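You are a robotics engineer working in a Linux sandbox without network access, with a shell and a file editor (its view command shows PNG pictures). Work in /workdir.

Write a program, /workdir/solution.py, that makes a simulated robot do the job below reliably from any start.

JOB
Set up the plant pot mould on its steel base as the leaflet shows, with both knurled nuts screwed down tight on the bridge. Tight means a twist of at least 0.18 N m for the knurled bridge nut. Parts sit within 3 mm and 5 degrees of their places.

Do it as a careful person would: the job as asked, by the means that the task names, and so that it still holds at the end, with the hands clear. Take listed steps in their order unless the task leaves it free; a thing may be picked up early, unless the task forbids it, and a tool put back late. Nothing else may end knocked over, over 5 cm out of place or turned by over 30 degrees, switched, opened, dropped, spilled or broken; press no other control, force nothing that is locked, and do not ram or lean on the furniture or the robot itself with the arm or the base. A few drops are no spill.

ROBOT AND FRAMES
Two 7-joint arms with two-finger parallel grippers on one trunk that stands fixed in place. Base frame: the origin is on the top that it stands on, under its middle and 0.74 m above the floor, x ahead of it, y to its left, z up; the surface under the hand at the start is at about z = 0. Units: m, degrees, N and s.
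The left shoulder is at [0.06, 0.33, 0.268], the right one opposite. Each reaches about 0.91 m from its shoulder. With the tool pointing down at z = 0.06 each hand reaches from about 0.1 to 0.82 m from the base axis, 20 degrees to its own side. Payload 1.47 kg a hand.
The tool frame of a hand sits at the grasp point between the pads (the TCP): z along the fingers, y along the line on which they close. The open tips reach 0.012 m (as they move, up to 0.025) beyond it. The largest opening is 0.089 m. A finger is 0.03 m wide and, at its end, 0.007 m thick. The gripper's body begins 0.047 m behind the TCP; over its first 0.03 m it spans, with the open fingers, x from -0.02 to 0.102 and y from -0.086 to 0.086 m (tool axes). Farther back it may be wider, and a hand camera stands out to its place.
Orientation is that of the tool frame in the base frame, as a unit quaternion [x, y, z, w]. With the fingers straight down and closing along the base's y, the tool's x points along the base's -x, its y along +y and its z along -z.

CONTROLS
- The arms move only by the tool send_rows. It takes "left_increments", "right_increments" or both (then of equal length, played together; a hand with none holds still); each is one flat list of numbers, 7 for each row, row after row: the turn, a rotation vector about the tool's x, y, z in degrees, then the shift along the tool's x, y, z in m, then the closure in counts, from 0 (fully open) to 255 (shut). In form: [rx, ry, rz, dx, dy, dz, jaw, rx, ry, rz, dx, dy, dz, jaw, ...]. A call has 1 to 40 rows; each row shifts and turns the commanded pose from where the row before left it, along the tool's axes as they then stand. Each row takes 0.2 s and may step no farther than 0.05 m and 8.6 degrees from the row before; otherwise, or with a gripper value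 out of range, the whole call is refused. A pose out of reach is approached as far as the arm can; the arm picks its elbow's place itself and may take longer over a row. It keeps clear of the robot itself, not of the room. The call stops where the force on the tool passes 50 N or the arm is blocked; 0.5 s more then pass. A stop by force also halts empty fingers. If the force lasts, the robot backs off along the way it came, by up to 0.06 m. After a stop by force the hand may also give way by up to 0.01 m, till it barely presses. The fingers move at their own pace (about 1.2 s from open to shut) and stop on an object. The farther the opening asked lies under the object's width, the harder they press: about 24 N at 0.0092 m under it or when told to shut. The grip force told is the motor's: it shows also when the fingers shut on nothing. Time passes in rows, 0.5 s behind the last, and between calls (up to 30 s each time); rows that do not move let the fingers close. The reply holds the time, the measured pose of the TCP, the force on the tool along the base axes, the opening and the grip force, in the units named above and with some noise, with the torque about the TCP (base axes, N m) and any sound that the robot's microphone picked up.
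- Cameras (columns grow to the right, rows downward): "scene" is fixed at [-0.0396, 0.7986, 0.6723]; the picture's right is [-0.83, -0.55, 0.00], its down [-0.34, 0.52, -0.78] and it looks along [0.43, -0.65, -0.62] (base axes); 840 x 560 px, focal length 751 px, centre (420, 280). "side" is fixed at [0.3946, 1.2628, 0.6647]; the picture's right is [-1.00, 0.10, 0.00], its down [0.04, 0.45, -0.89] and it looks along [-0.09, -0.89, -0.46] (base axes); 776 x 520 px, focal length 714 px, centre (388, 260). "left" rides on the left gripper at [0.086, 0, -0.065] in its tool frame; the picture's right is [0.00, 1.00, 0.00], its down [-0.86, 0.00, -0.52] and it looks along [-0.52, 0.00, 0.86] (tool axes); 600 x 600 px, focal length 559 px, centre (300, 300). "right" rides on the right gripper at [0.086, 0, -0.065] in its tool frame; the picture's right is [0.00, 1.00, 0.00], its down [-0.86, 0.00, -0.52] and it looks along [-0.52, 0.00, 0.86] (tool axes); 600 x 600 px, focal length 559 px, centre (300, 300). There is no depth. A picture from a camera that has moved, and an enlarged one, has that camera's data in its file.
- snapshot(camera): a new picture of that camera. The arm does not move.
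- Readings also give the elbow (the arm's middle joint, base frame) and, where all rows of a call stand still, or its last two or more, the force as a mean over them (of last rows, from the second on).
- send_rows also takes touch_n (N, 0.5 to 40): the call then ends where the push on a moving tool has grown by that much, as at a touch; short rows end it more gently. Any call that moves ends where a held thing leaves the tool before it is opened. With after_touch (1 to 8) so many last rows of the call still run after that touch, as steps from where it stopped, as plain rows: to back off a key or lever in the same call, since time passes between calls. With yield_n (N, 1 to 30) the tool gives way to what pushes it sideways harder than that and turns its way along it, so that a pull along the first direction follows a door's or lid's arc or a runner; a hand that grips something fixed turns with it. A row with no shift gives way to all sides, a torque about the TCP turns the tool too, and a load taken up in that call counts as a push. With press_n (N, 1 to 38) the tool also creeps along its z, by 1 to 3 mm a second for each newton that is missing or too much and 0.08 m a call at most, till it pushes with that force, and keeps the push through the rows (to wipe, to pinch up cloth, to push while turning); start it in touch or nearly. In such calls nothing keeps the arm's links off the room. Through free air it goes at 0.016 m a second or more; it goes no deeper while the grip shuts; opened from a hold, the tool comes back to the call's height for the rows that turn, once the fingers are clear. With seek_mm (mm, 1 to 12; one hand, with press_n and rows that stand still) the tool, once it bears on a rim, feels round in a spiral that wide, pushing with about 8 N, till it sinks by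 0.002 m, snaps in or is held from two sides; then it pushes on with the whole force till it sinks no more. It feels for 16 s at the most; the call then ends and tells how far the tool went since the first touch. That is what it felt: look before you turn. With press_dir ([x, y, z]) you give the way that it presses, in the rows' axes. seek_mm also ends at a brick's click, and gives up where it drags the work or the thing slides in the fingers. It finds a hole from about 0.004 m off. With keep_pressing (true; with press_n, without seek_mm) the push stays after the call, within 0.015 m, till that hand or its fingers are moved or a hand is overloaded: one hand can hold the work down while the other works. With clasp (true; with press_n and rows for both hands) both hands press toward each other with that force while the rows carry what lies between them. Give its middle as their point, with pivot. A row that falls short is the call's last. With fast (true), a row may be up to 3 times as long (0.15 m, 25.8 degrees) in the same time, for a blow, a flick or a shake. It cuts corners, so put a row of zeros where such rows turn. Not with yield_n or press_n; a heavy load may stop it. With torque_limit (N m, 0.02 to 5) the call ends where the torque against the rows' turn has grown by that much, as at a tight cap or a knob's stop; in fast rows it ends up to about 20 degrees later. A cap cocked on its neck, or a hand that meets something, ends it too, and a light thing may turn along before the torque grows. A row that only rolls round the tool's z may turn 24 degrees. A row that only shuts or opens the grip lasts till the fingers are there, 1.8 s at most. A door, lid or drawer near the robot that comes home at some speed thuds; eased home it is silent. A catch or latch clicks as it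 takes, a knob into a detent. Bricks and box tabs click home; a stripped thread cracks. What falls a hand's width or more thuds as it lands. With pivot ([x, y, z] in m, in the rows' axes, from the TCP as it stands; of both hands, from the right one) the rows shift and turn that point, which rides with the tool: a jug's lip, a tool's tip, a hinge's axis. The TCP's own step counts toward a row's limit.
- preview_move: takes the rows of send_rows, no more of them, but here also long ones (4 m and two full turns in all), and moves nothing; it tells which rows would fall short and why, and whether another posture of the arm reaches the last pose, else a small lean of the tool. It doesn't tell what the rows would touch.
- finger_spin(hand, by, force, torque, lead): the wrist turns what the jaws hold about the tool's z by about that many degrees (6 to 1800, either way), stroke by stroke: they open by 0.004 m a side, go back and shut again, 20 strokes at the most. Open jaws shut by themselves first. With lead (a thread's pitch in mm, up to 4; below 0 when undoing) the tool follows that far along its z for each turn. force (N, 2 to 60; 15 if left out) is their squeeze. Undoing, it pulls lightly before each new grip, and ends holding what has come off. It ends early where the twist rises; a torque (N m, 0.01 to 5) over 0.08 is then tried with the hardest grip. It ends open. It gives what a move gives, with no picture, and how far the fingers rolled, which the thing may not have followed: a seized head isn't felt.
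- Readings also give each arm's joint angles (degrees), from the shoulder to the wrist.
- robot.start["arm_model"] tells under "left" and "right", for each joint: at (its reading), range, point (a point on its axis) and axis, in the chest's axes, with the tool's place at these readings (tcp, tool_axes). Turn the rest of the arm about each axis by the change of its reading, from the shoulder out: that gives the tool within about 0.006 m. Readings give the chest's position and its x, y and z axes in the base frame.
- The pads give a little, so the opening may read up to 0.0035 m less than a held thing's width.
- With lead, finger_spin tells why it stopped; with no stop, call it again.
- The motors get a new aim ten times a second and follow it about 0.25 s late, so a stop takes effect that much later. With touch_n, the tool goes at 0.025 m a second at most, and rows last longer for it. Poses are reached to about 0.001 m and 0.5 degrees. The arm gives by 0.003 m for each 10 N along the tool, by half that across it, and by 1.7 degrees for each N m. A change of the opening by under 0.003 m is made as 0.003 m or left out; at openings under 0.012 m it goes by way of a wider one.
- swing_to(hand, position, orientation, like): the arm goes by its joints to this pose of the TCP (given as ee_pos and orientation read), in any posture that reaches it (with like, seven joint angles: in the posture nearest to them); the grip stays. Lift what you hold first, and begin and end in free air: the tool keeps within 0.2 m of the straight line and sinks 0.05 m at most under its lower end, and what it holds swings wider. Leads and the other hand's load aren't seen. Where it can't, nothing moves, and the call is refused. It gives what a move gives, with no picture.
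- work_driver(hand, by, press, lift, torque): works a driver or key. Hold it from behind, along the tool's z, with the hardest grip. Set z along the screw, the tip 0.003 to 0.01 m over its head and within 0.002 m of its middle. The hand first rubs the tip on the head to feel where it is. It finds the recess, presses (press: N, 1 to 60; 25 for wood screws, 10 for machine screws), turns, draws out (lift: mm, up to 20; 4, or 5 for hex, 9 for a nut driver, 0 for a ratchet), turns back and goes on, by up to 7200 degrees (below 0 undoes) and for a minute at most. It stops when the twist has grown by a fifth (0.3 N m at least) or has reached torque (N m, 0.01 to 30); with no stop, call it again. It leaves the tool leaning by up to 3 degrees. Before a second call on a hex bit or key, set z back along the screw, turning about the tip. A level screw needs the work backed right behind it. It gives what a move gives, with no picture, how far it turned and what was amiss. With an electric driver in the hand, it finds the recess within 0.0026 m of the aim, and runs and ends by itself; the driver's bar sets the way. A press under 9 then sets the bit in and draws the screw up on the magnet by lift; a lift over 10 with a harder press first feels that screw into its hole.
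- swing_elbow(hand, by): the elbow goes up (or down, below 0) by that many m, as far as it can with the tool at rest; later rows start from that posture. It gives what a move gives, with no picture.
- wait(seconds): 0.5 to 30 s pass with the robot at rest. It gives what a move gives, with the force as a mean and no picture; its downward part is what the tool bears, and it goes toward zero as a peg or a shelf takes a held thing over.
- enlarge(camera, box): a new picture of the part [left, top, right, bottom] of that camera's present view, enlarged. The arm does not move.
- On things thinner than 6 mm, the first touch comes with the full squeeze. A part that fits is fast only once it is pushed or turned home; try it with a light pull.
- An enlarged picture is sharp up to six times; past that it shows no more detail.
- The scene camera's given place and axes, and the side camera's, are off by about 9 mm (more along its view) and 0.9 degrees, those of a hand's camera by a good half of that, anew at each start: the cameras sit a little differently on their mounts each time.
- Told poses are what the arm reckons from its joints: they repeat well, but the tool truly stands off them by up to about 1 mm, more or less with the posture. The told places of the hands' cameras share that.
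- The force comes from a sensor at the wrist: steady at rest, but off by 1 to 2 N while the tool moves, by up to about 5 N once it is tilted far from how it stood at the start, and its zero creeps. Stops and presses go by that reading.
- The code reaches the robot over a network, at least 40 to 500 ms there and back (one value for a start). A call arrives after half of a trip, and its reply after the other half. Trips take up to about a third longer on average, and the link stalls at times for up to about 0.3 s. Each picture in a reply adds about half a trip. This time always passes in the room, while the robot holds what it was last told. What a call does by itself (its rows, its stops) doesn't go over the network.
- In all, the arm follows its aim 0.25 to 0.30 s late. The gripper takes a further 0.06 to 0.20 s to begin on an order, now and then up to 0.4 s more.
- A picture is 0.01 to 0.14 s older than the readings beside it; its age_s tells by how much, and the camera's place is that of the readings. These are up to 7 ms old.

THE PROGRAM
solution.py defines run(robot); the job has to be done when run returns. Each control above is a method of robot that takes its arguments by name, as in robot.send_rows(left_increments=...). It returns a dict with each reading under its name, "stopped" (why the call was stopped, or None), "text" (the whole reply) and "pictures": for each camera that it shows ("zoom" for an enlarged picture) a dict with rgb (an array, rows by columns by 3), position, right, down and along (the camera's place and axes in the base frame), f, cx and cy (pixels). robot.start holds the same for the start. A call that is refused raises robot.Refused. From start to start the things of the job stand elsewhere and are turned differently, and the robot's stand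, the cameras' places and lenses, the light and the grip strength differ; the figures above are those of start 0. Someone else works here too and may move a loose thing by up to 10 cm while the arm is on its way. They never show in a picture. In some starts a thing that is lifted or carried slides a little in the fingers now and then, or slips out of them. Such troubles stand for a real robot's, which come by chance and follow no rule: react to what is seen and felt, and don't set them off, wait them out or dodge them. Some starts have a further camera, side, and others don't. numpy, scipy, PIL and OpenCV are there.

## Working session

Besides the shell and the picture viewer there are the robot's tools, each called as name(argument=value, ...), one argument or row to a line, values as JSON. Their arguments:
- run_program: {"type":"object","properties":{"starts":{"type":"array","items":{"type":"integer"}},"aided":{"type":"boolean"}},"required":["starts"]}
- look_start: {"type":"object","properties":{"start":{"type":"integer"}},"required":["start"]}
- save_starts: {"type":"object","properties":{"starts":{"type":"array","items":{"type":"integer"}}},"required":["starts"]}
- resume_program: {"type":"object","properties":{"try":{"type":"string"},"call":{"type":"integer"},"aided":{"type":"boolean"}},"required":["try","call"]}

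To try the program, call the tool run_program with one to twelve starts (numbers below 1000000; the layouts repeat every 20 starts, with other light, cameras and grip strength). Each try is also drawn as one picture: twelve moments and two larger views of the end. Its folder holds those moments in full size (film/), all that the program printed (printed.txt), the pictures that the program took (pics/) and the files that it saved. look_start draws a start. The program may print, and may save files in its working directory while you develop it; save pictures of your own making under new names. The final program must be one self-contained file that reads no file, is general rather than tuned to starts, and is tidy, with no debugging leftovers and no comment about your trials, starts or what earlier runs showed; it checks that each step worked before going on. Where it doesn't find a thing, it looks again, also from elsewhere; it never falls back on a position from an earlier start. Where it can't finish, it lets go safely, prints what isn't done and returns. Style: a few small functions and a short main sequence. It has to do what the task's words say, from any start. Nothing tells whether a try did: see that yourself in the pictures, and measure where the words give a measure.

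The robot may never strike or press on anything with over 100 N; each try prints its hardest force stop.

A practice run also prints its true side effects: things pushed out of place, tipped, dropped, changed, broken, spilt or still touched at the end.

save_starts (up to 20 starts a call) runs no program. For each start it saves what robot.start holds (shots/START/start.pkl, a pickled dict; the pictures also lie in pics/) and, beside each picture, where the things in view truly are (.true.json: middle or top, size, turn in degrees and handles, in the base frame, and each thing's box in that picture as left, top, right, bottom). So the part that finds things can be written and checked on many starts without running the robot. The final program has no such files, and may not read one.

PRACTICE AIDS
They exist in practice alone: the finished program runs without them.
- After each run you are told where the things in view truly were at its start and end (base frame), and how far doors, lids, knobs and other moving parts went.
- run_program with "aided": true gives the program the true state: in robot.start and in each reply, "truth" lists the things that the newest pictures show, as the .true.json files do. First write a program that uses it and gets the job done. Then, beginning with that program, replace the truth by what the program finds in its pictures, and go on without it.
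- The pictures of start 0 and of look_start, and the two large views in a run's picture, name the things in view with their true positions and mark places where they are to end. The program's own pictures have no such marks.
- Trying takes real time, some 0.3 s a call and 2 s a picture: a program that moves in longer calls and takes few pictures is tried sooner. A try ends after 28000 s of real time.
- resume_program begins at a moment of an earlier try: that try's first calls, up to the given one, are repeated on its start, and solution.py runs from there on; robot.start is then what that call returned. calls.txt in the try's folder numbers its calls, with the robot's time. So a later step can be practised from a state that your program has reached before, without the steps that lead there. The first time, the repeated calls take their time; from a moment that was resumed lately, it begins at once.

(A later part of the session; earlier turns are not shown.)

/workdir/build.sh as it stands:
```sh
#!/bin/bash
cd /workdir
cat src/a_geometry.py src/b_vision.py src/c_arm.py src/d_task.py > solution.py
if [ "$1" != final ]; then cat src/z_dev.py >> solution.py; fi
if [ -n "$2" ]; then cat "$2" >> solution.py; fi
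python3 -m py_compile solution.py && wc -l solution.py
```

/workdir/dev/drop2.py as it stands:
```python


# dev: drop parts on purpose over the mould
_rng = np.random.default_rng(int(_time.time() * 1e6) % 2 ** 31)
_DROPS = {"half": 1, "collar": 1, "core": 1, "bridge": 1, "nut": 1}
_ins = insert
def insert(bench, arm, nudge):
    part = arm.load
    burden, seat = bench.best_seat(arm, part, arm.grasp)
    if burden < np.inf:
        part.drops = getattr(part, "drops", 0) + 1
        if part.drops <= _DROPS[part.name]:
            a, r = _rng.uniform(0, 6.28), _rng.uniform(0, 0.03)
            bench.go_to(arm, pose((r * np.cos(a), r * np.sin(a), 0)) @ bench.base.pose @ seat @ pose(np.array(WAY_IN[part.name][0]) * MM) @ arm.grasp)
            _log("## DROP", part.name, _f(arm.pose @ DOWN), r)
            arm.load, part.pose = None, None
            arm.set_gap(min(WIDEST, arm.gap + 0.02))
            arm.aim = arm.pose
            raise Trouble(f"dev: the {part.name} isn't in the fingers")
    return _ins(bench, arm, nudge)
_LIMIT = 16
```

resume_program(
  try="039_start23",
  call=561,
)

```text
start 23: the program ran to its end; ended at 1869 s after 146 calls; force stops 0; side effects: pm half0 was dropped, not set down; pm bridge was dropped, not set down; picture: runs/043_start23/film.png
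truly, at the start (base frame, m): steel mould base middle [0.255, 0.102, 0.063], turned 25.0 degrees; silicone mould half middle [0.279, 0.306, 0.037], turned -70.0 degrees; silicone mould half middle [0.279, -0.074, 0.037], turned 75.0 degrees; clamping collar middle [0.409, 0.427, 0.017], turned -153.0 degrees; pot core middle [0.39, -0.226, 0.05], turned 16.0 degrees; core bridge middle [0.429, 0.116, 0.025], turned -90.0 degrees; knurled bridge nut middle [0.457, -0.08, 0.016], turned 149.0 degrees; knurled bridge nut middle [0.319, -0.146, 0.016], turned 58.0 degrees; pot mould work board middle [0.339, 0.116, 0.01], turned -90.0 degrees; pot mould leaflet middle [0.624, 0.116, 0.133], turned -90.0 degrees
truly, at the end (base frame, m): steel mould base middle [0.255, 0.102, 0.063], turned 26.0 degrees; silicone mould half middle [0.247, 0.118, 0.047], turned 25.0 degrees; silicone mould half middle [0.262, 0.086, 0.047], turned -155.0 degrees; clamping collar middle [0.254, 0.102, 0.061], turned 25.0 degrees; pot core middle [0.255, 0.102, 0.072], turned 177.0 degrees; core bridge middle [0.255, 0.102, 0.103], turned 25.0 degrees; knurled bridge nut middle [0.323, 0.134, 0.116], turned 72.0 degrees; knurled bridge nut middle [0.187, 0.07, 0.116], turned 115.0 degrees; pot mould work board middle [0.339, 0.116, 0.01], turned -90.0 degrees; pot mould leaflet middle [0.634, 0.115, 0.133], turned -88.0 degrees
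[1868s] left: []
```

```bash
cd /workdir; grep "## " runs/043_start23/log.txt; ./build.sh dev dev/drop2.py
```

```text
[1365s 75r] ## lie v5 nut q 0.22 middle [440.4  65.9  13.2] up [-0.62  0.72  0.31] tilt 72 lowest -1.6
[1396s 100r] ## lie v8 nut q 0.47 middle [521.    0.5  14.9] up [-0.28  0.91 -0.29] tilt 107 lowest 0.2
[1429s 122r] ## take nut right 0.028
[1453s 149r] ## in nut True (0, 0) [ 0.2 -0.1  5.6  0.1  0.1  0.1]
[1626s 322r] ## take nut right 0.014
[1627s 323r] ## spot nut [458. -12.  21.] tilt 66
[1665s 365r] ## lie v18 nut q 0.71 middle [460.1 -20.1  17.2] up [-0.  0.  1.] tilt 0 lowest 9.3
[1695s 382r] ## take nut right 0.028
[1718s 410r] ## in nut True (0, 0) [ 0.5 -0.3  6.1 -0.1 -0.3  0.1]
[1868s 565r] ## SAY left: []
1414 solution.py
```

run_program(
  starts=[25,27],
)

```text
start 25: the program ran to its end; ended at 4016 s after 1470 calls; force stops 0; side effects: pm nut0 was dropped, not set down; pm bridge was dropped, not set down; picture: runs/044_start25/film.png
truly, at the start (base frame, m): steel mould base middle [0.217, 0.148, 0.063], turned 80.0 degrees; silicone mould half middle [0.279, 0.306, 0.037], turned -70.0 degrees; silicone mould half middle [0.279, -0.074, 0.037], turned 75.0 degrees; clamping collar middle [0.409, 0.421, 0.017], turned -80.0 degrees; pot core middle [0.343, -0.223, 0.05], turned 28.0 degrees; core bridge middle [0.429, 0.116, 0.025], turned -90.0 degrees; knurled bridge nut middle [0.345, -0.019, 0.016], turned 61.0 degrees; knurled bridge nut middle [0.46, -0.113, 0.016], turned 38.0 degrees; pot mould work board middle [0.339, 0.116, 0.01], turned -90.0 degrees; pot mould leaflet middle [0.626, 0.094, 0.133], turned -90.0 degrees
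truly, at the end (base frame, m): steel mould base middle [0.216, 0.126, 0.063], turned 80.0 degrees; silicone mould half middle [0.198, 0.129, 0.047], turned 80.0 degrees; silicone mould half middle [0.234, 0.123, 0.047], turned -100.0 degrees; clamping collar middle [0.216, 0.126, 0.061], turned -100.0 degrees; pot core middle [0.217, 0.126, 0.072], turned 7.0 degrees; core bridge middle [0.217, 0.126, 0.103], turned -100.0 degrees; knurled bridge nut middle [0.204, 0.052, 0.116], turned -78.0 degrees; knurled bridge nut middle [0.118, 0.21, 0.007], turned 166.0 degrees; pot mould leaflet middle [0.626, 0.094, 0.133], turned -90.0 degrees; pot mould work board middle [0.339, 0.116, 0.01], turned -90.0 degrees
[261s] Looking again: the half isn't in the fingers.
[502s] Looking again: the half isn't in the fingers.
[690s] Looking again: dev: the collar isn't in the fingers.
[1046s] Looking again: dev: the core isn't in the fingers.
[1396s] Looking again: dev: the bridge isn't in the fingers.
[1516s] Looking again: the right arm can't swing to [0.1  0.15 0.27]: it found no way there; nothing moved.
[1586s] Looking again: no hand can get at the bridge.
[1724s] Looking again: the hand met something on its way to the bridge.
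[1997s] Looking again: dev: the nut isn't in the fingers.
[2108s] Looking again: the nut isn't in the fingers.
[2549s] Looking again: the nut won't stand.
[2668s] Looking again: the nut isn't in the fingers.
[3135s] Looking again: dev: the nut isn't in the fingers.
[3358s] Looking again: the right arm can't swing to [0.12 0.21 0.27]: it found no way there; nothing moved.
[3578s] Looking again: the right arm can't swing to [0.12 0.21 0.27]: it found no way there; nothing moved.
[3798s] Looking again: the right arm can't swing to [0.09 0.19 0.27]: it found no way there; nothing moved.
[4016s] Looking again: the right arm can't swing to [0.09 0.19 0.27]: it found no way there; nothing moved.
dev: gave up

start 27: the program ran to its end; ended at 1991 s after 762 calls; force stops 0; side effects: pm collar is still touched; pm half0 was dropped, not set down; pm half1 was dropped, not set down; picture: runs/044_start27/film.png
truly, at the start (base frame, m): steel mould base middle [0.269, 0.017, 0.063], turned -69.0 degrees; silicone mould half middle [0.279, 0.206, 0.037], turned -70.0 degrees; silicone mould half middle [0.279, -0.174, 0.037], turned 75.0 degrees; clamping collar middle [0.357, 0.351, 0.017], turned 131.0 degrees; pot core middle [0.359, -0.292, 0.05], turned 81.0 degrees; core bridge middle [0.429, 0.016, 0.025], turned -90.0 degrees; knurled bridge nut middle [0.492, -0.043, 0.016], turned -105.0 degrees; knurled bridge nut middle [0.436, -0.292, 0.016], turned -8.0 degrees; pot mould leaflet middle [0.625, 0.137, 0.133], turned -90.0 degrees; pot mould work board middle [0.339, 0.016, 0.01], turned -90.0 degrees
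truly, at the end (base frame, m): steel mould base middle [0.269, 0.017, 0.063], turned -69.0 degrees; silicone mould half middle [0.252, 0.01, 0.047], turned 111.0 degrees; silicone mould half middle [0.285, 0.023, 0.047], turned -69.0 degrees; clamping collar middle [0.469, 0.059, 0.304], turned 40.0 degrees; pot core middle [0.359, -0.292, 0.05], turned 81.0 degrees; core bridge middle [0.429, 0.016, 0.025], turned -90.0 degrees; knurled bridge nut middle [0.492, -0.043, 0.016], turned -105.0 degrees; knurled bridge nut middle [0.436, -0.292, 0.016], turned -8.0 degrees; pot mould leaflet middle [0.625, 0.137, 0.133], turned -90.0 degrees; pot mould work board middle [0.339, 0.016, 0.01], turned -90.0 degrees
[180s] Looking again: dev: the half isn't in the fingers.
insert failed half (0, 0)
[469s] Looking again: dev: the half isn't in the fingers.
[734s] Looking again: dev: the collar isn't in the fingers.
[1171s] Looking again: something is in the way of putting the collar down.
[1446s] Looking again: something is in the way of putting the collar down.
[1731s] Looking again: something is in the way of putting the collar down.
[1991s] Looking again: something is in the way of putting the collar down.
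dev: gave up
```

```bash
cd /workdir; grep "## " runs/044_start25/log.txt | cut -c1-200; echo; grep "## " runs/044_start27/log.txt | cut -c1-200
```

```text
[53s 40r] ## mount left [ 3.71  3.37 -2.88 -0.27  0.22  0.13]
[108s 83r] ## mount right [  0.24  -3.38 -11.88   0.06  -0.    -0.  ]
[253s 222r] ## take half left 0.058
[261s 228r] ## SAY Looking again: the half isn't in the fingers.
[323s 299r] ## lie v31 half q 0.68 middle [277.2 308.6  31.6] up [ 0. -0.  1.] tilt 0 lowest 8.8
[434s 377r] ## take half left 0.058
[463s 409r] ## in half True (0, 0) [-0.4  0.4 -0.4  0.2 -0.1  0.2]
[492s 427r] ## take half right 0.058
[502s 436r] ## SAY Looking again: the half isn't in the fingers.
[571s 511r] ## lie v52 half q 0.75 middle [279.9 -76.   31.9] up [-0. -0.  1.] tilt 0 lowest 9.2
[613s 532r] ## take half right 0.058
[645s 567r] ## in half True (0, 0) [ 0.   0.3 -0.   0.1 -0.2 -0.3]
[676s 586r] ## take collar left 0.082
[689s 596r] ## DROP collar [217.9 129.6 164.4] yaw 80.5 tilt [0.04 0.48] 0.0032923431539505985
[690s 597r] ## SAY Looking again: dev: the collar isn't in the fingers.
[761s 676r] ## lie v67 collar q 0.20 middle [212.5 130.8  37.9] up [-0.07  0.18  0.98] tilt 11 lowest 20.3
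[816s 740r] ## lie v70 collar q 0.20 middle [222.3 144.1  69.6] up [-0.47  0.2   0.86] tilt 31 lowest 34.4
[848s 769r] ## lie v73 collar q 0.60 middle [223.4 149.5  81.4] up [-0.73  0.19  0.66] tilt 49 lowest 32.7
[880s 788r] ## take collar right 0.082
[881s 816r] ## spot collar [221. -53.  21.] tilt 13
[951s 889r] ## lie v76 collar q 0.83 middle [220.8 -53.5  17.1] up [-0.  0.  1.] tilt 0 lowest 9.0
[984s 907r] ## take collar right 0.082
[1010s 931r] ## in collar True (0, 0) [ 0.   0.4 -0.3  0.   0.   0. ]
[1035s 947r] ## take core right 0.016
[1045s 955r] ## DROP core [215.9 109.3 216.1] yaw -100.0 tilt [-0.26 -0.22] 0.01870641072945388
[1046s 956r] ## SAY Looking again: dev: the core isn't in the fingers.
[1122s 1043r] ## lie v90 core q 0.05 middle [146.1 158.   28.4] up [ 0.02  0.98 -0.18] tilt 101 lowest 8.1
[1150s 1063r] ## lie v93 core q 0.09 middle [155.  223.9  17.7] up [0.01 0.98 0.19] tilt 79 lowest -1.9
[1180s 1085r] ## lie v96 core q 0.12 middle [210.9 208.5  50.4] up [0.14 0.   0.99] tilt 8 lowest 18.4
[1221s 1124r] ## lie v99 core q 0.72 middle [216.9 136.4  86.7] up [-0.05  0.82  0.57] tilt 55 lowest 58.0
[1256s 1157r] ## take core left 0.036000000000000004
[1258s 1164r] ## spot core [308. 105.   9.] tilt 4
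[1304s 1201r] ## lie v102 core q 0.86 middle [309.9 107.5  40.3] up [0. 0. 1.] tilt 0 lowest 10.1
[1329s 1216r] ## take core right 0.016
[1357s 1242r] ## in core True (0, 0) [ 0.4  0.4 -0.9 -0.4  0.   0. ]
[1386s 1261r] ## take bridge left 0.024
[1394s 1269r] ## DROP bridge [209.3 125.8 172.1] yaw 80.3 tilt [0.26 0.22] 0.02811874697090348
[1396s 1270r] ## SAY Looking again: dev: the bridge isn't in the fingers.
[1471s 1373r] ## lie v117 bridge q 0.21 middle [272.5 121.2  19. ] up [-0.04  0.95  0.31] tilt 72 lowest 2.7
[1502s 1397r] ## lie v120 bridge q 0.54 middle [104.5 145.4   6.6] up [ 0.   -0.09 -1.  ] tilt 175 lowest -0.5
[1516s 1405r] ## SAY Looking again: the right arm can't swing to [0.1  0.15 0.27]: it found no way there; nothing moved.
[1586s 1500r] ## lie v127 bridge q 0.29 middle [268.8 109.   13.2] up [ 0.04  0.97 -0.24] tilt 104 lowest -3.5
[1586s 1503r] ## SAY Looking again: no hand can get at the bridge.
[1671s 1598r] ## lie v134 bridge q 0.26 middle [272.3 112.   19.9] up [ 0.01  0.98 -0.21] tilt 102 lowest 6.5
[1702s 1622r] ## lie v137 bridge q 0.56 middle [104.5 145.3   6.6] up [ 0.   -0.09 -1.  ] tilt 175 lowest -0.4
[1724s 1636r] ## SAY Looking again: the hand met something on its way to the bridge.
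[1801s 1738r] ## lie v144 bridge q 0.21 middle [271.9 110.7  20.1] up [-0.04  0.97  0.25] tilt 76 lowest 3.3
[1833s 1763r] ## lie v147 bridge q 0.52 middle [104.3 145.4   6.5] up [ 0.   -0.09 -1.  ] tilt 175 lowest -0.6
[1860s 1781r] ## take bridge left 0.024
[1862s 1785r] ## spot bridge [328. 147.  11.] tilt 1
[1904s 1825r] ## lie v150 bridge q 0.70 middle [328.2 146.2  15. ] up [ 0.   -0.01 -1.  ] tilt 179 lowest 8.8
[1936s 1843r] ## take bridge right 0.024
[1957s 1869r] ## in bridge True (0, 0) [ 0.1 -0.2 -0.4 -0.  -0.2  0.1]
[1985s 1887r] ## take nut right 0.028
[1995s 1898r] ## DROP nut [219.9  37.5 171.2] yaw -99.4 tilt [-0.35 -0.3 ] 0.022992246695084356
[1997s 1899r] ## SAY Looking again: dev: the nut isn't in the fingers.
[2069s 1970r] ## lie v164 nut q 0.67 middle [358.2  10.5  23.3] up [-0.    1.   -0.02] tilt 91 lowest 9.2
[2101s 1988r] ## take nut right 0.028
[2103s 1989r] ## spot nut [346.  11.  15.] tilt 39
[2108s 1993r] ## SAY Looking again: the nut isn't in the fingers.
[2181s 2064r] ## lie v171 nut q 0.66 middle [370.9   9.1  14.3] up [-0.01  0.01 -1.  ] tilt 179 lowest 8.0
[2213s 2085r] ## take nut left 0.028
[2214s 2087r] ## spot nut [371.  14.  27.] tilt 114
[2258s 2125r] ## lie v174 nut q 0.68 middle [365.1  -4.   14.4] up [-0.01  0.01 -1.  ] tilt 179 lowest 8.2
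[2290s 2146r] ## take nut left 0.028
[2291s 2148r] ## spot nut [363.  -7.  27.] tilt 114
[2329s 2181r] ## lie v177 nut q 0.68 middle [377.9   5.9  14.4] up [ 0.   -0.01 -1.  ] tilt 179 lowest 8.2
[2360s 2202r] ## take nut left 0.028
[2362s 2203r] ## spot nut [373.   3.  27.] tilt 114
[2400s 2238r] ## lie v180 nut q 0.73 middle [388.4  16.3  14.4] up [ 0. -0. -1.] tilt 180 lowest 8.2
[2431s 2258r] ## take nut left 0.028
[2433s 2260r] ## spot nut [391.  24.  27.] tilt 114
[2475s 2295r] ## lie v183 nut q 0.66 middle [385.2   4.6  14.3] up [-0.01 -0.   -1.  ] tilt 179 lowest 8.1
[2506s 2317r] ## take nut left 0.028
[2508s 2320r] ## spot nut [388.  14.  27.] tilt 114
[2549s 2358r] ## lie v186 nut q 0.65 middle [391.5  -4.2  14.4] up [ 0.01 -0.01 -1.  ] tilt 179 lowest 8.1
[2549s 2358r] ## SAY Looking again: the nut won't stand.
[2626s 2430r] ## lie v193 nut q 0.67 middle [391.4  -4.3  14.5] up [-0.   -0.01 -1.  ] tilt 179 lowest 8.2
[2662s 2452r] ## take nut right 0.028
[2663s 2454r] ## spot nut [385.   4.  27.] tilt 111
[2668s 2457r] ## SAY Looking again: the nut isn't in the fingers.
[2742s 2525r] ## lie v200 nut q 0.71 middle [394.7  -2.9  14.6] up [ 0.01 -0.01 -1.  ] tilt 179 lowest 8.3
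[2773s 2544r] ## take nut left 0.028
[2774s 2545r] ## spot nut [399. -11.  24.] tilt 94
[2818s 2583r] ## lie v203 nut q 0.64 middle [397.4  -5.3  22.8] up [-0.  1. -0.] tilt 90 lowest 8.8
[2846s 2600r] ## take nut left 0.028
[2848s 2601r] ## spot nut [399. -18.  15.] tilt 39
[2888s 2636r] ## lie v206 nut q 0.66 middle [398.5 -19.2  16.4] up [0. 0. 1.] tilt 0 lowest 8.5
[2923s 2656r] ## take nut right 0.028
[2946s 2688r] ## in nut True (0, 0) [ 0.1 -0.8  6.7 -0.  -0.2 -0.3]
[3122s 2873r] ## take nut right 0.028
[3134s 2885r] ## DROP nut [219.2 193.1 173.3] yaw -100.0 tilt [0.82 0.09] 0.011641453622039425
[3135s 2886r] ## SAY Looking again: dev: the nut isn't in the fingers.
[3209s 2962r] ## lie v222 nut q 0.23 middle [440.2 165.2  15.1] up [ 0.67 -0.71 -0.24] tilt 104 lowest 0.4
[3240s 2987r] ## lie v225 nut q 0.21 middle [440.1  65.5  13.1] up [-0.54  0.8   0.27] tilt 75 lowest -1.4
[3276s 3020r] ## lie v228 nut q 0.00 middle [203.7  52.6 117.1] up [-0.   -0.01  1.  ] tilt 0 lowest 109.1
[3338s 3069r] ## lie v235 nut q 0.76 middle [118.2 210.2   7.5] up [-0.   -0.01  1.  ] tilt 1 lowest -0.5
[3358s 3087r] ## SAY Looking again: the right arm can't swing to [0.12 0.21 0.27]: it found no way there; nothing moved.
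[3427s 3160r] ## lie v242 nut q 0.22 middle [440.4 165.1  14. ] up [0.   0.95 0.3 ] tilt 73 lowest -0.8
[3458s 3187r] ## lie v245 nut q 0.21 middle [440.3  63.5  14.9] up [-0.09  0.98 -0.17] tilt 100 lowest 0.4
[3496s 3220r] ## lie v248 nut q 0.00 middle [203.8  52.7 116.9] up [-0.01 -0.    1.  ] tilt 0 lowest 108.9
[3557s 3271r] ## lie v255 nut q 0.70 middle [118.1 210.    7.4] up [-0.01  0.02  1.  ] tilt 1 lowest -0.6
[3578s 3290r] ## SAY Looking again: the right arm can't swing to [0.12 0.21 0.27]: it found no way there; nothing moved.
[3647s 3365r] ## lie v262 nut q 0.20 middle [418.  165.4  15. ] up [ 0.    0.97 -0.25] tilt 104 lowest 0.3
[3678s 3390r] ## lie v265 nut q 0.23 middle [440.  65.  14.] up [-0.    0.95 -0.31] tilt 108 lowest -0.7
[3715s 3422r] ## lie v268 nut q 0.00 middle [203.7  52.5 117.1] up [0.01 0.   1.  ] tilt 0 lowest 109.1
[3777s 3470r] ## lie v275 nut q 0.74 middle [118.3 210.1   7.5] up [0.01 0.   1.  ] tilt 1 lowest -0.4
[3798s 3490r] ## SAY Looking again: the right arm can't swing to [0.09 0.19 0.27]: it found no way there; nothing moved.
[3867s 3559r] ## lie v282 nut q 0.24 middle [417.8 165.2  14.3] up [-0.28  0.92 -0.26] tilt 105 lowest -0.4
[3899s 3584r] ## lie v285 nut q 0.24 middle [440.3  65.5  13.1] up [0.   0.97 0.26] tilt 75 lowest -1.7
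[3935s 3615r] ## lie v288 nut q 0.00 middle [203.7  52.6 116.9] up [0.01 0.   1.  ] tilt 0 lowest 108.9
[3997s 3663r] ## lie v295 nut q 0.60 middle [118.4 210.1   7.5] up [0.02 0.04 1.  ] tilt 2 lowest -0.7
[4016s 3680r] ## SAY Looking again: the right arm can't swing to [0.09 0.19 0.27]: it found no way there; nothing moved.

[50s 40r] ## mount left [-1.17  4.35 -7.48 -0.02 -0.24 -0.14]
[102s 83r] ## mount right [ 0.68  3.31 -1.35 -0.03 -0.23 -0.14]
[172s 161r] ## take half right 0.058
[179s 168r] ## DROP half [318.7  16.3 201.5] yaw -159.0 tilt [-0.03  0.81] 0.027579670764498822
[180s 169r] ## SAY Looking again: dev: the half isn't in the fingers.
[246s 257r] ## lie v25 half q 0.79 middle [354.5  27.7  24.7] up [-0. -1. -0.] tilt 90 lowest 9.2
[285s 277r] ## take half left 0.064
[287s 314r] ## spot half [377. 157.  12.] tilt 5
[358s 399r] ## lie v28 half q 0.83 middle [359.5 147.5  32. ] up [0. 0. 1.] tilt 0 lowest 9.2
[395s 418r] ## take half left 0.058
[412s 438r] ## in half False (0, 0) [-0.8  3.1 10.6 -0.2  0.2  0.1]
[429s 459r] ## in half True (0, 0) [-0.  -0.6 -0.8  0.1 -0.3  0.3]
[457s 477r] ## take half right 0.058
[468s 488r] ## DROP half [285.9  42.1 201. ] yaw -159.3 tilt [-0.13  0.09] 0.017008269458646554
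[469s 489r] ## SAY Looking again: dev: the half isn't in the fingers.
[537s 577r] ## lie v45 half q 0.87 middle [324.2  61.4  34.7] up [-0.04 -0.91 -0.42] tilt 115 lowest 9.1
[575s 598r] ## take half left 0.064
[577s 626r] ## spot half [331. 179.  18.] tilt 15
[641s 706r] ## lie v48 half q 0.81 middle [320.3 161.5  32. ] up [ 0. -0.  1.] tilt 0 lowest 9.2
[675s 724r] ## take half left 0.058
[699s 752r] ## in half True (0, 0) [ 0.2  0.2 -0.2 -0.3  0.  -0.5]
[725s 768r] ## take collar left 0.082
[733s 775r] ## DROP collar [267.9  28.4 163.2] yaw 110.5 tilt [-0.22  0.29] 0.010908416136232663
[734s 776r] ## SAY Looking again: dev: the collar isn't in the fingers.
[792s 842r] ## lie v63 collar q 0.21 middle [248.6  15.4  43.7] up [-0.21  0.82  0.53] tilt 58 lowest -1.4
[831s 881r] ## lie v66 collar q 0.27 middle [265.   25.2  58.4] up [-0.03 -0.01  1.  ] tilt 2 lowest 49.0
[881s 945r] ## lie v69 collar q 0.85 middle [264.2  26.9  70.7] up [-0.39 -0.    0.92] tilt 23 lowest 41.8
[910s 965r] ## take collar right 0.082
[912s 1002r] ## spot collar [338. 165.  16.] tilt 8
[1030s 1150r] ## lie v76 core q 0.15 middle [534.5 188.3  21. ] up [-0.02  0.99 -0.16] tilt 99 lowest 0.9
[1055s 1176r] ## lie v79 core q 0.06 middle [151.  108.5   8.9] up [-0.01  1.   -0.05] tilt 93 lowest -9.8
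[1092s 1221r] ## lie v82 core q 0.11 middle [338.5 -20.9  96. ] up [-0.    0.93 -0.36] tilt 111 lowest 73.9
[1116s 1245r] ## lie v85 core q 0.10 middle [271.6 -51.   49.6] up [ 0.    1.   -0.01] tilt 91 lowest 31.4
[1141s 1270r] ## lie v88 core q 0.12 middle [261.8  89.5  79.4] up [0.34 0.23 0.91] tilt 24 lowest 46.2
[1171s 1299r] ## SAY Looking again: something is in the way of putting the collar down.
[1171s 1339r] ## spot collar [339. 175.  16.] tilt 8
[1287s 1462r] ## lie v99 core q 0.12 middle [531.4 208.7  27.5] up [ 0.01  0.98 -0.2 ] tilt 101 lowest 7.0
[1312s 1486r] ## lie v102 core q 0.06 middle [155.2  75.1  29.4] up [ 0.13 -0.11  0.99] tilt 10 lowest -2.8
[1336s 1510r] ## lie v105 core q 0.05 middle [145.9  83.9  23.8] up [ 0.    1.   -0.03] tilt 92 lowest 5.4
[1369s 1549r] ## lie v108 core q 0.10 middle [327.2  21.2 139.6] up [-0.03  0.91 -0.41] tilt 114 lowest 115.6
[1392s 1571r] ## lie v111 core q 0.09 middle [325.2  60.5 152.3] up [0.17 0.19 0.97] tilt 15 lowest 119.5
[1415s 1594r] ## lie v114 core q 0.13 middle [230.4  92.   63.9] up [-0.1  -0.13  0.99] tilt 9 lowest 31.7
[1446s 1623r] ## SAY Looking again: something is in the way of putting the collar down.
[1446s 1660r] ## spot collar [338. 175.  16.] tilt 8
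[1564s 1787r] ## lie v125 core q 0.07 middle [116.8 182.   24.4] up [ 0.02  0.9  -0.44] tilt 116 lowest -1.0
[1588s 1812r] ## lie v128 core q 0.13 middle [532.6 207.4  31.3] up [ 0.05  0.97 -0.23] tilt 104 lowest 10.4
[1613s 1838r] ## lie v131 core q 0.06 middle [147.4  76.3  16.5] up [ 0.04  0.92 -0.4 ] tilt 114 lowest -6.8
[1651s 1884r] ## lie v134 core q 0.13 middle [273.3  98.1  94.8] up [0.02 0.99 0.1 ] tilt 84 lowest 77.6
[1675s 1908r] ## lie v137 core q 0.13 middle [283.5 -47.1  64.6] up [ 0.3  -0.08  0.95] tilt 18 lowest 31.5
[1699s 1932r] ## lie v140 core q 0.13 middle [338.5   8.1 148.6] up [0.03 0.13 0.99] tilt 7 lowest 116.8
[1731s 1962r] ## SAY Looking again: something is in the way of putting the collar down.
[1731s 2001r] ## spot collar [338. 175.  16.] tilt 8
[1850s 2134r] ## lie v151 core q 0.06 middle [156.3  75.2  31.2] up [0.09 0.02 1.  ] tilt 5 lowest -0.1
[1875s 2161r] ## lie v154 core q 0.07 middle [217.5  86.4  30.2] up [0.17 0.14 0.98] tilt 12 lowest -2.4
[1912s 2207r] ## lie v157 core q 0.10 middle [283.2 -63.4  77.5] up [0.4  0.35 0.85] tilt 32 lowest 44.4
[1936s 2231r] ## lie v160 core q 0.12 middle [260.6  88.   83.3] up [0.36 0.05 0.93] tilt 21 lowest 50.1
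[1960s 2256r] ## lie v163 core q 0.12 middle [341.2  -5.3 118.7] up [-0.03  0.99 -0.16] tilt 99 lowest 98.6
[1991s 2285r] ## SAY Looking again: something is in the way of putting the collar down.
```

```bash
cd /workdir; grep -v "  fit v\|settle" runs/044_start27/log.txt | awk -F'[[s]' '($2>=900 && $2<=1000) || ($2>=1168 && $2<=1215)' | cut -c1-330; grep -h "## lie" runs/0[34]*/log.txt | awk '{q=$8; if (q>=0.24 && q<0.55) print}' | cut -c1-170
```

```text
[901s 959r]   right at [263.2  28.9 270.7] yaw -69.3 tilt [-2.62 -0.97] F [-0.6 -0.3  0.2] gap 88.4 J [59, -11, 3, 121, -2, 72, -49] ['head pan, tilt: [0.7, 61.3]']
[901s 960r]   right at [263.4  29.1 270.2] yaw -69.4 tilt [-2.62 -0.97] F [-0.5 -0.5 -0.1] gap 88.4 J [59, -11, 3, 121, -2, 71, -49] ['head pan, tilt: [0.7, 61.3]']
[908s 963r]   right at [263.5  28.5 115.5] yaw -69.4 tilt [-2.62 -0.97] F [-0.6 -0.7  0.1] gap 88.4 J [57, 0, 4, 137, -3, 45, -47] ['head pan, tilt: [0.7, 61.3]']
[910s 965r]   right at [264.2  26.6  74.9] yaw -69.4 tilt [-2.72 -0.91] F [-0.7 -0.4 -0.2] gap 88.4 J [57, 5, 4, 139, -4, 38, -46] ['head pan, tilt: [0.7, 61.3]']
[910s 965r] ## take collar right 0.082
[912s 967r]   right at [264.3  26.5  76. ] yaw -69.1 tilt [-2.59 -1.14] F [-0.8 -0.3  0.3] gap 82.0 J [57, 5, 4, 139, -4, 38, -47] ['head pan, tilt: [0.7, 61.3]']
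[912s 1002r] ## spot collar [338. 165.  16.] tilt 8
[944s 1039r]   right at [264.   27.3 179.3] yaw -69.1 tilt [-2.62 -0.98] F [-0.8 -0.4 -0.8] gap 82.0 J [56, -6, 5, 132, -2, 56, -49] ['head pan, tilt: [0.7, 61.3]']
[946s 1040r]   right at [297.7  99.3 171.4] yaw -64.5 tilt [4.08 3.25] F [-0.7 -0.2 -0.6] gap 82.0 J [55, 6, 5, 120, 6, 52, -60] ['head pan, tilt: [0.7, 61.3]']
[947s 1042r]   right at [338.4 165.6 164.6] yaw -59.8 tilt [10.38  6.08] F [-0.7 -0.4 -0.5] gap 82.0 J [56, 18, 1, 106, 13, 51, -71] ['head pan, tilt: [0.7, 61.3]']
[953s 1046r]   right at [338.1 164.7  42.8] yaw -60.0 tilt [10.3   6.12] F [-0.7 -0.4 -0.4] gap 82.0 J [54, 30, 4, 111, 15, 35, -75] ['head pan, tilt: [0.7, 61.3]', "stopped in row 8 (right hand): the force on the tool changed by as much as was asked; the commanded pose now lies on the row's line, as far along as the tool got"]
[955s 1048r]   right at [338.3 164.8 164.5] yaw -60.0 tilt [10.3   6.12] F [-0.5 -0.2 -0.6] gap 82.0 J [54, 18, 4, 106, 12, 51, -70] ['head pan, tilt: [0.7, 61.3]']
[958s 1050r]   right at [ 430.5 -329.6  329.7] yaw 180.0 tilt [-0.11 -0.23] F [-0.5 -0.2 -0.4] gap 82.0 J [0, -21, 0, 121, 0, 80, 0] ['head pan, tilt: [0.7, 61.3]']
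[959s 1051r]   left at [470.8 417.8 329.1] yaw 179.9 tilt [ 0.23 -0.11] F [ 0.1  0.6 -0.7] gap 88.8 J [-12, -12, 0, 113, 0, 79, -12] ['head pan, tilt: [0.7, 61.3]']
[960s 1052r]   left at [470.3 419.4 329.9] yaw -179.8 tilt [ 0.12 -0.23] F [-0.2  0.5 -0.1] gap 88.8 J [-12, -12, 0, 113, 0, 79, -12] ['head pan, tilt: [0.7, 61.3]']
[960s 1053r] view 72 left tool [470.3 419.4 329.9] yaw -179.8 tilt [ 0.12 -0.23] gap 88.8
[962s 1055r]   left at [470.3 181.2 330. ] yaw -179.8 tilt [ 0.12 -0.23] F [ 0.   0.4 -0.2] gap 88.8 J [20, -8, 0, 110, 0, 79, 20] ['head pan, tilt: [0.7, 61.3]']
[963s 1055r]   left at [470.4 180.9 330.1] yaw -179.8 tilt [ 0.12 -0.23] F [-0.1  0.4 -0.2] gap 88.8 J [20, -8, 0, 110, 0, 79, 20] ['head pan, tilt: [0.7, 61.3]']
[963s 1056r] view 73 left tool [470.4 180.9 330.1] yaw -179.8 tilt [ 0.12 -0.23] gap 88.8
[966s 1058r]   left at [364.  541.4 330.5] yaw -145.0 tilt [-0.07 -0.14] F [-0.2  0.5 -0.2] gap 88.8 J [-34, -21, -1, 121, 0, 80, 0] ['head pan, tilt: [0.7, 61.3]']
[969s 1061r]   right at [ 460.6 -246.3  176.9] yaw 180.0 tilt [-0.11 -0.23] F [-0.5 -0.4 -0.5] gap 82.0 J [5, -8, 7, 135, 1, 53, 11] ['head pan, tilt: [0.7, 61.3]']
[972s 1063r]   right at [ 470.8 -150.6  330.4] yaw 180.0 tilt [-0.11 -0.11] F [-0.3 -0.3 -0.4] gap 82.0 J [9, -6, 13, 107, 1, 79, 22] ['head pan, tilt: [0.7, 61.3]']
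[973s 1063r]   right at [ 470.8 -151.   330.3] yaw 180.0 tilt [-0.11 -0.11] F [-0.5 -0.3 -0.5] gap 82.0 J [9, -6, 13, 107, 1, 79, 22] ['head pan, tilt: [0.7, 61.3]']
[973s 1064r] view 74 right tool [ 470.8 -151.   330.3] yaw 180.0 tilt [-0.11 -0.11] gap 82.0
[976s 1066r]   right at [484.7 -49.2 176.8] yaw -179.9 tilt [1.49 0.8 ] F [-0.5 -0.4 -0.6] gap 82.0 J [15, 11, 18, 113, -2, 56, 35] ['head pan, tilt: [0.7, 61.3]']
[978s 1068r]   right at [469.7  59.1 329.9] yaw 179.9 tilt [0.23 0.11] F [-0.7 -0.6 -0.9] gap 82.0 J [26, 19, 22, 77, -7, 85, 48] ['head pan, tilt: [0.7, 61.3]']
[979s 1069r]   right at [469.7  59.3 330.4] yaw 179.9 tilt [ 0.23 -0.  ] F [-0.6 -0.6 -0.5] gap 82.0 J [26, 19, 22, 77, -7, 85, 48] ['head pan, tilt: [0.7, 61.3]']
[979s 1070r] view 75 right tool [469.7  59.3 330.4] yaw 179.9 tilt [ 0.23 -0.  ] gap 82.0
[979s 1087r] #  find base [267.9  16.9   9. ] yaw 110.5 tilt [-0.06  0.42]
[979s 1088r] #  find core NOT FOUND
[1168s 1292r]   right at [484.2 -49.  175.9] yaw -139.8 tilt [0.78 0.53] F [-0.5 -0.6  0. ] gap 82.0 J [18, 11, 16, 113, -2, 57, -5] ['head pan, tilt: [0.7, 61.3]']
[1170s 1294r]   right at [470.2  59.4 330. ] yaw -140.0 tilt [0.03 0.25] F [-0.4 -0.5 -0.3] gap 82.0 J [28, 19, 20, 76, -6, 86, 8] ['head pan, tilt: [0.7, 61.3]']
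[1171s 1295r]   right at [470.1  59.5 329.7] yaw -139.9 tilt [0.03 0.25] F [-0.6 -0.4 -0.5] gap 82.0 J [28, 19, 20, 76, -6, 86, 7] ['head pan, tilt: [0.7, 61.3]']
[1171s 1295r] view 94 right tool [470.1  59.5 329.7] yaw -139.9 tilt [0.03 0.25] gap 82.0
[1171s 1299r] #  find core [ 359.5 -292.8    9. ] yaw 0.0 tilt [-0.07  0.08]
[1171s 1299r] ## SAY Looking again: something is in the way of putting the collar down.
[1171s 1339r] ## spot collar [339. 175.  16.] tilt 8
[1204s 1358r]   right at [426.5 116.6 173.6] yaw -111.3 tilt [3.78 2.59] F [-0.4 -0.4 -0.1] gap 82.0 J [28, 24, 25, 97, -7, 60, -14] ['head pan, tilt: [0.7, 61.3]']
[1205s 1360r]   right at [381.6 154.6 169. ] yaw -84.8 tilt [7.74 4.9 ] F [-0.2 -0.7 -0.1] gap 82.0 J [26, 25, 32, 99, -6, 56, -37] ['head pan, tilt: [0.7, 61.3]']
[1206s 1361r]   right at [339.1 174.8 164. ] yaw -60.3 tilt [10.56  6.07] F [-0.4 -0.7 -0.4] gap 82.0 J [24, 24, 39, 104, -6, 50, -57] ['head pan, tilt: [0.7, 61.3]']
[1212s 1366r]   right at [338.3 174.1  37. ] yaw -60.0 tilt [10.4   6.07] F [-0.6 -0.3  0.3] gap 82.0 J [28, 37, 32, 109, -14, 34, -54] ['head pan, tilt: [0.7, 61.3]', "stopped in row 8 (right hand): the force on the tool changed by as much as was asked; the commanded pose now lies on the row's line, as far along as the tool got
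[1214s 1368r]   right at [338.5 174.9 164.8] yaw -60.0 tilt [10.44  5.91] F [-0.5 -0.9 -0.4] gap 82.0 J [23, 24, 39, 104, -6, 50, -57] ['head pan, tilt: [0.7, 61.3]']
[1184s 1125r] ## lie v111 nut q 0.52 middle [ 491.9 -141.6   16.3] up [ 0.01 -0.    1.  ] tilt 1 lowest 8.3
[1580s 1468r] ## lie v144 nut q 0.52 middle [ 492.  -141.5   16.3] up [-0.01 -0.01  1.  ] tilt 1 lowest 8.3
[2110s 1918r] ## lie v192 nut q 0.50 middle [194.9 114.   19.1] up [-0.62  0.13 -0.78] tilt 141 lowest 6.4
[2188s 1998r] ## lie v199 nut q 0.50 middle [194.9 113.   12.4] up [-0.1   0.61 -0.79] tilt 142 lowest -0.2
[2265s 2075r] ## lie v206 nut q 0.50 middle [193.9 114.   10.4] up [ 0.04  0.38 -0.92] tilt 158 lowest -0.1
[2342s 2151r] ## lie v213 nut q 0.50 middle [190.9 117.   14.4] up [-0.15  0.93 -0.34] tilt 110 lowest -0.2
[511s 539r] ## lie v5 core q 0.52 middle [ 182.7 -324.    16.7] up [0.   1.   0.09] tilt 85 lowest 0.0
[1504s 1031r] ## lie v21 bridge q 0.46 middle [379.1 169.5   6. ] up [-0.    0.01 -1.  ] tilt 180 lowest -0.2
[1953s 1437r] ## lie v49 bridge q 0.38 middle [379.2 168.9   5.4] up [-0.  0. -1.] tilt 180 lowest -0.7
[1431s 898r] ## lie v11 nut q 0.51 middle [521.3   0.3  14.4] up [-0.28  0.92 -0.29] tilt 107 lowest -0.3
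[1396s 100r] ## lie v8 nut q 0.47 middle [521.    0.5  14.9] up [-0.28  0.91 -0.29] tilt 107 lowest 0.2
[1502s 1397r] ## lie v120 bridge q 0.54 middle [104.5 145.4   6.6] up [ 0.   -0.09 -1.  ] tilt 175 lowest -0.5
[1586s 1500r] ## lie v127 bridge q 0.29 middle [268.8 109.   13.2] up [ 0.04  0.97 -0.24] tilt 104 lowest -3.5
[1671s 1598r] ## lie v134 bridge q 0.26 middle [272.3 112.   19.9] up [ 0.01  0.98 -0.21] tilt 102 lowest 6.5
[1833s 1763r] ## lie v147 bridge q 0.52 middle [104.3 145.4   6.5] up [ 0.   -0.09 -1.  ] tilt 175 lowest -0.6
[3867s 3559r] ## lie v282 nut q 0.24 middle [417.8 165.2  14.3] up [-0.28  0.92 -0.26] tilt 105 lowest -0.4
[3899s 3584r] ## lie v285 nut q 0.24 middle [440.3  65.5  13.1] up [0.   0.97 0.26] tilt 75 lowest -1.7
[831s 881r] ## lie v66 collar q 0.27 middle [265.   25.2  58.4] up [-0.03 -0.01  1.  ] tilt 2 lowest 49.0
```

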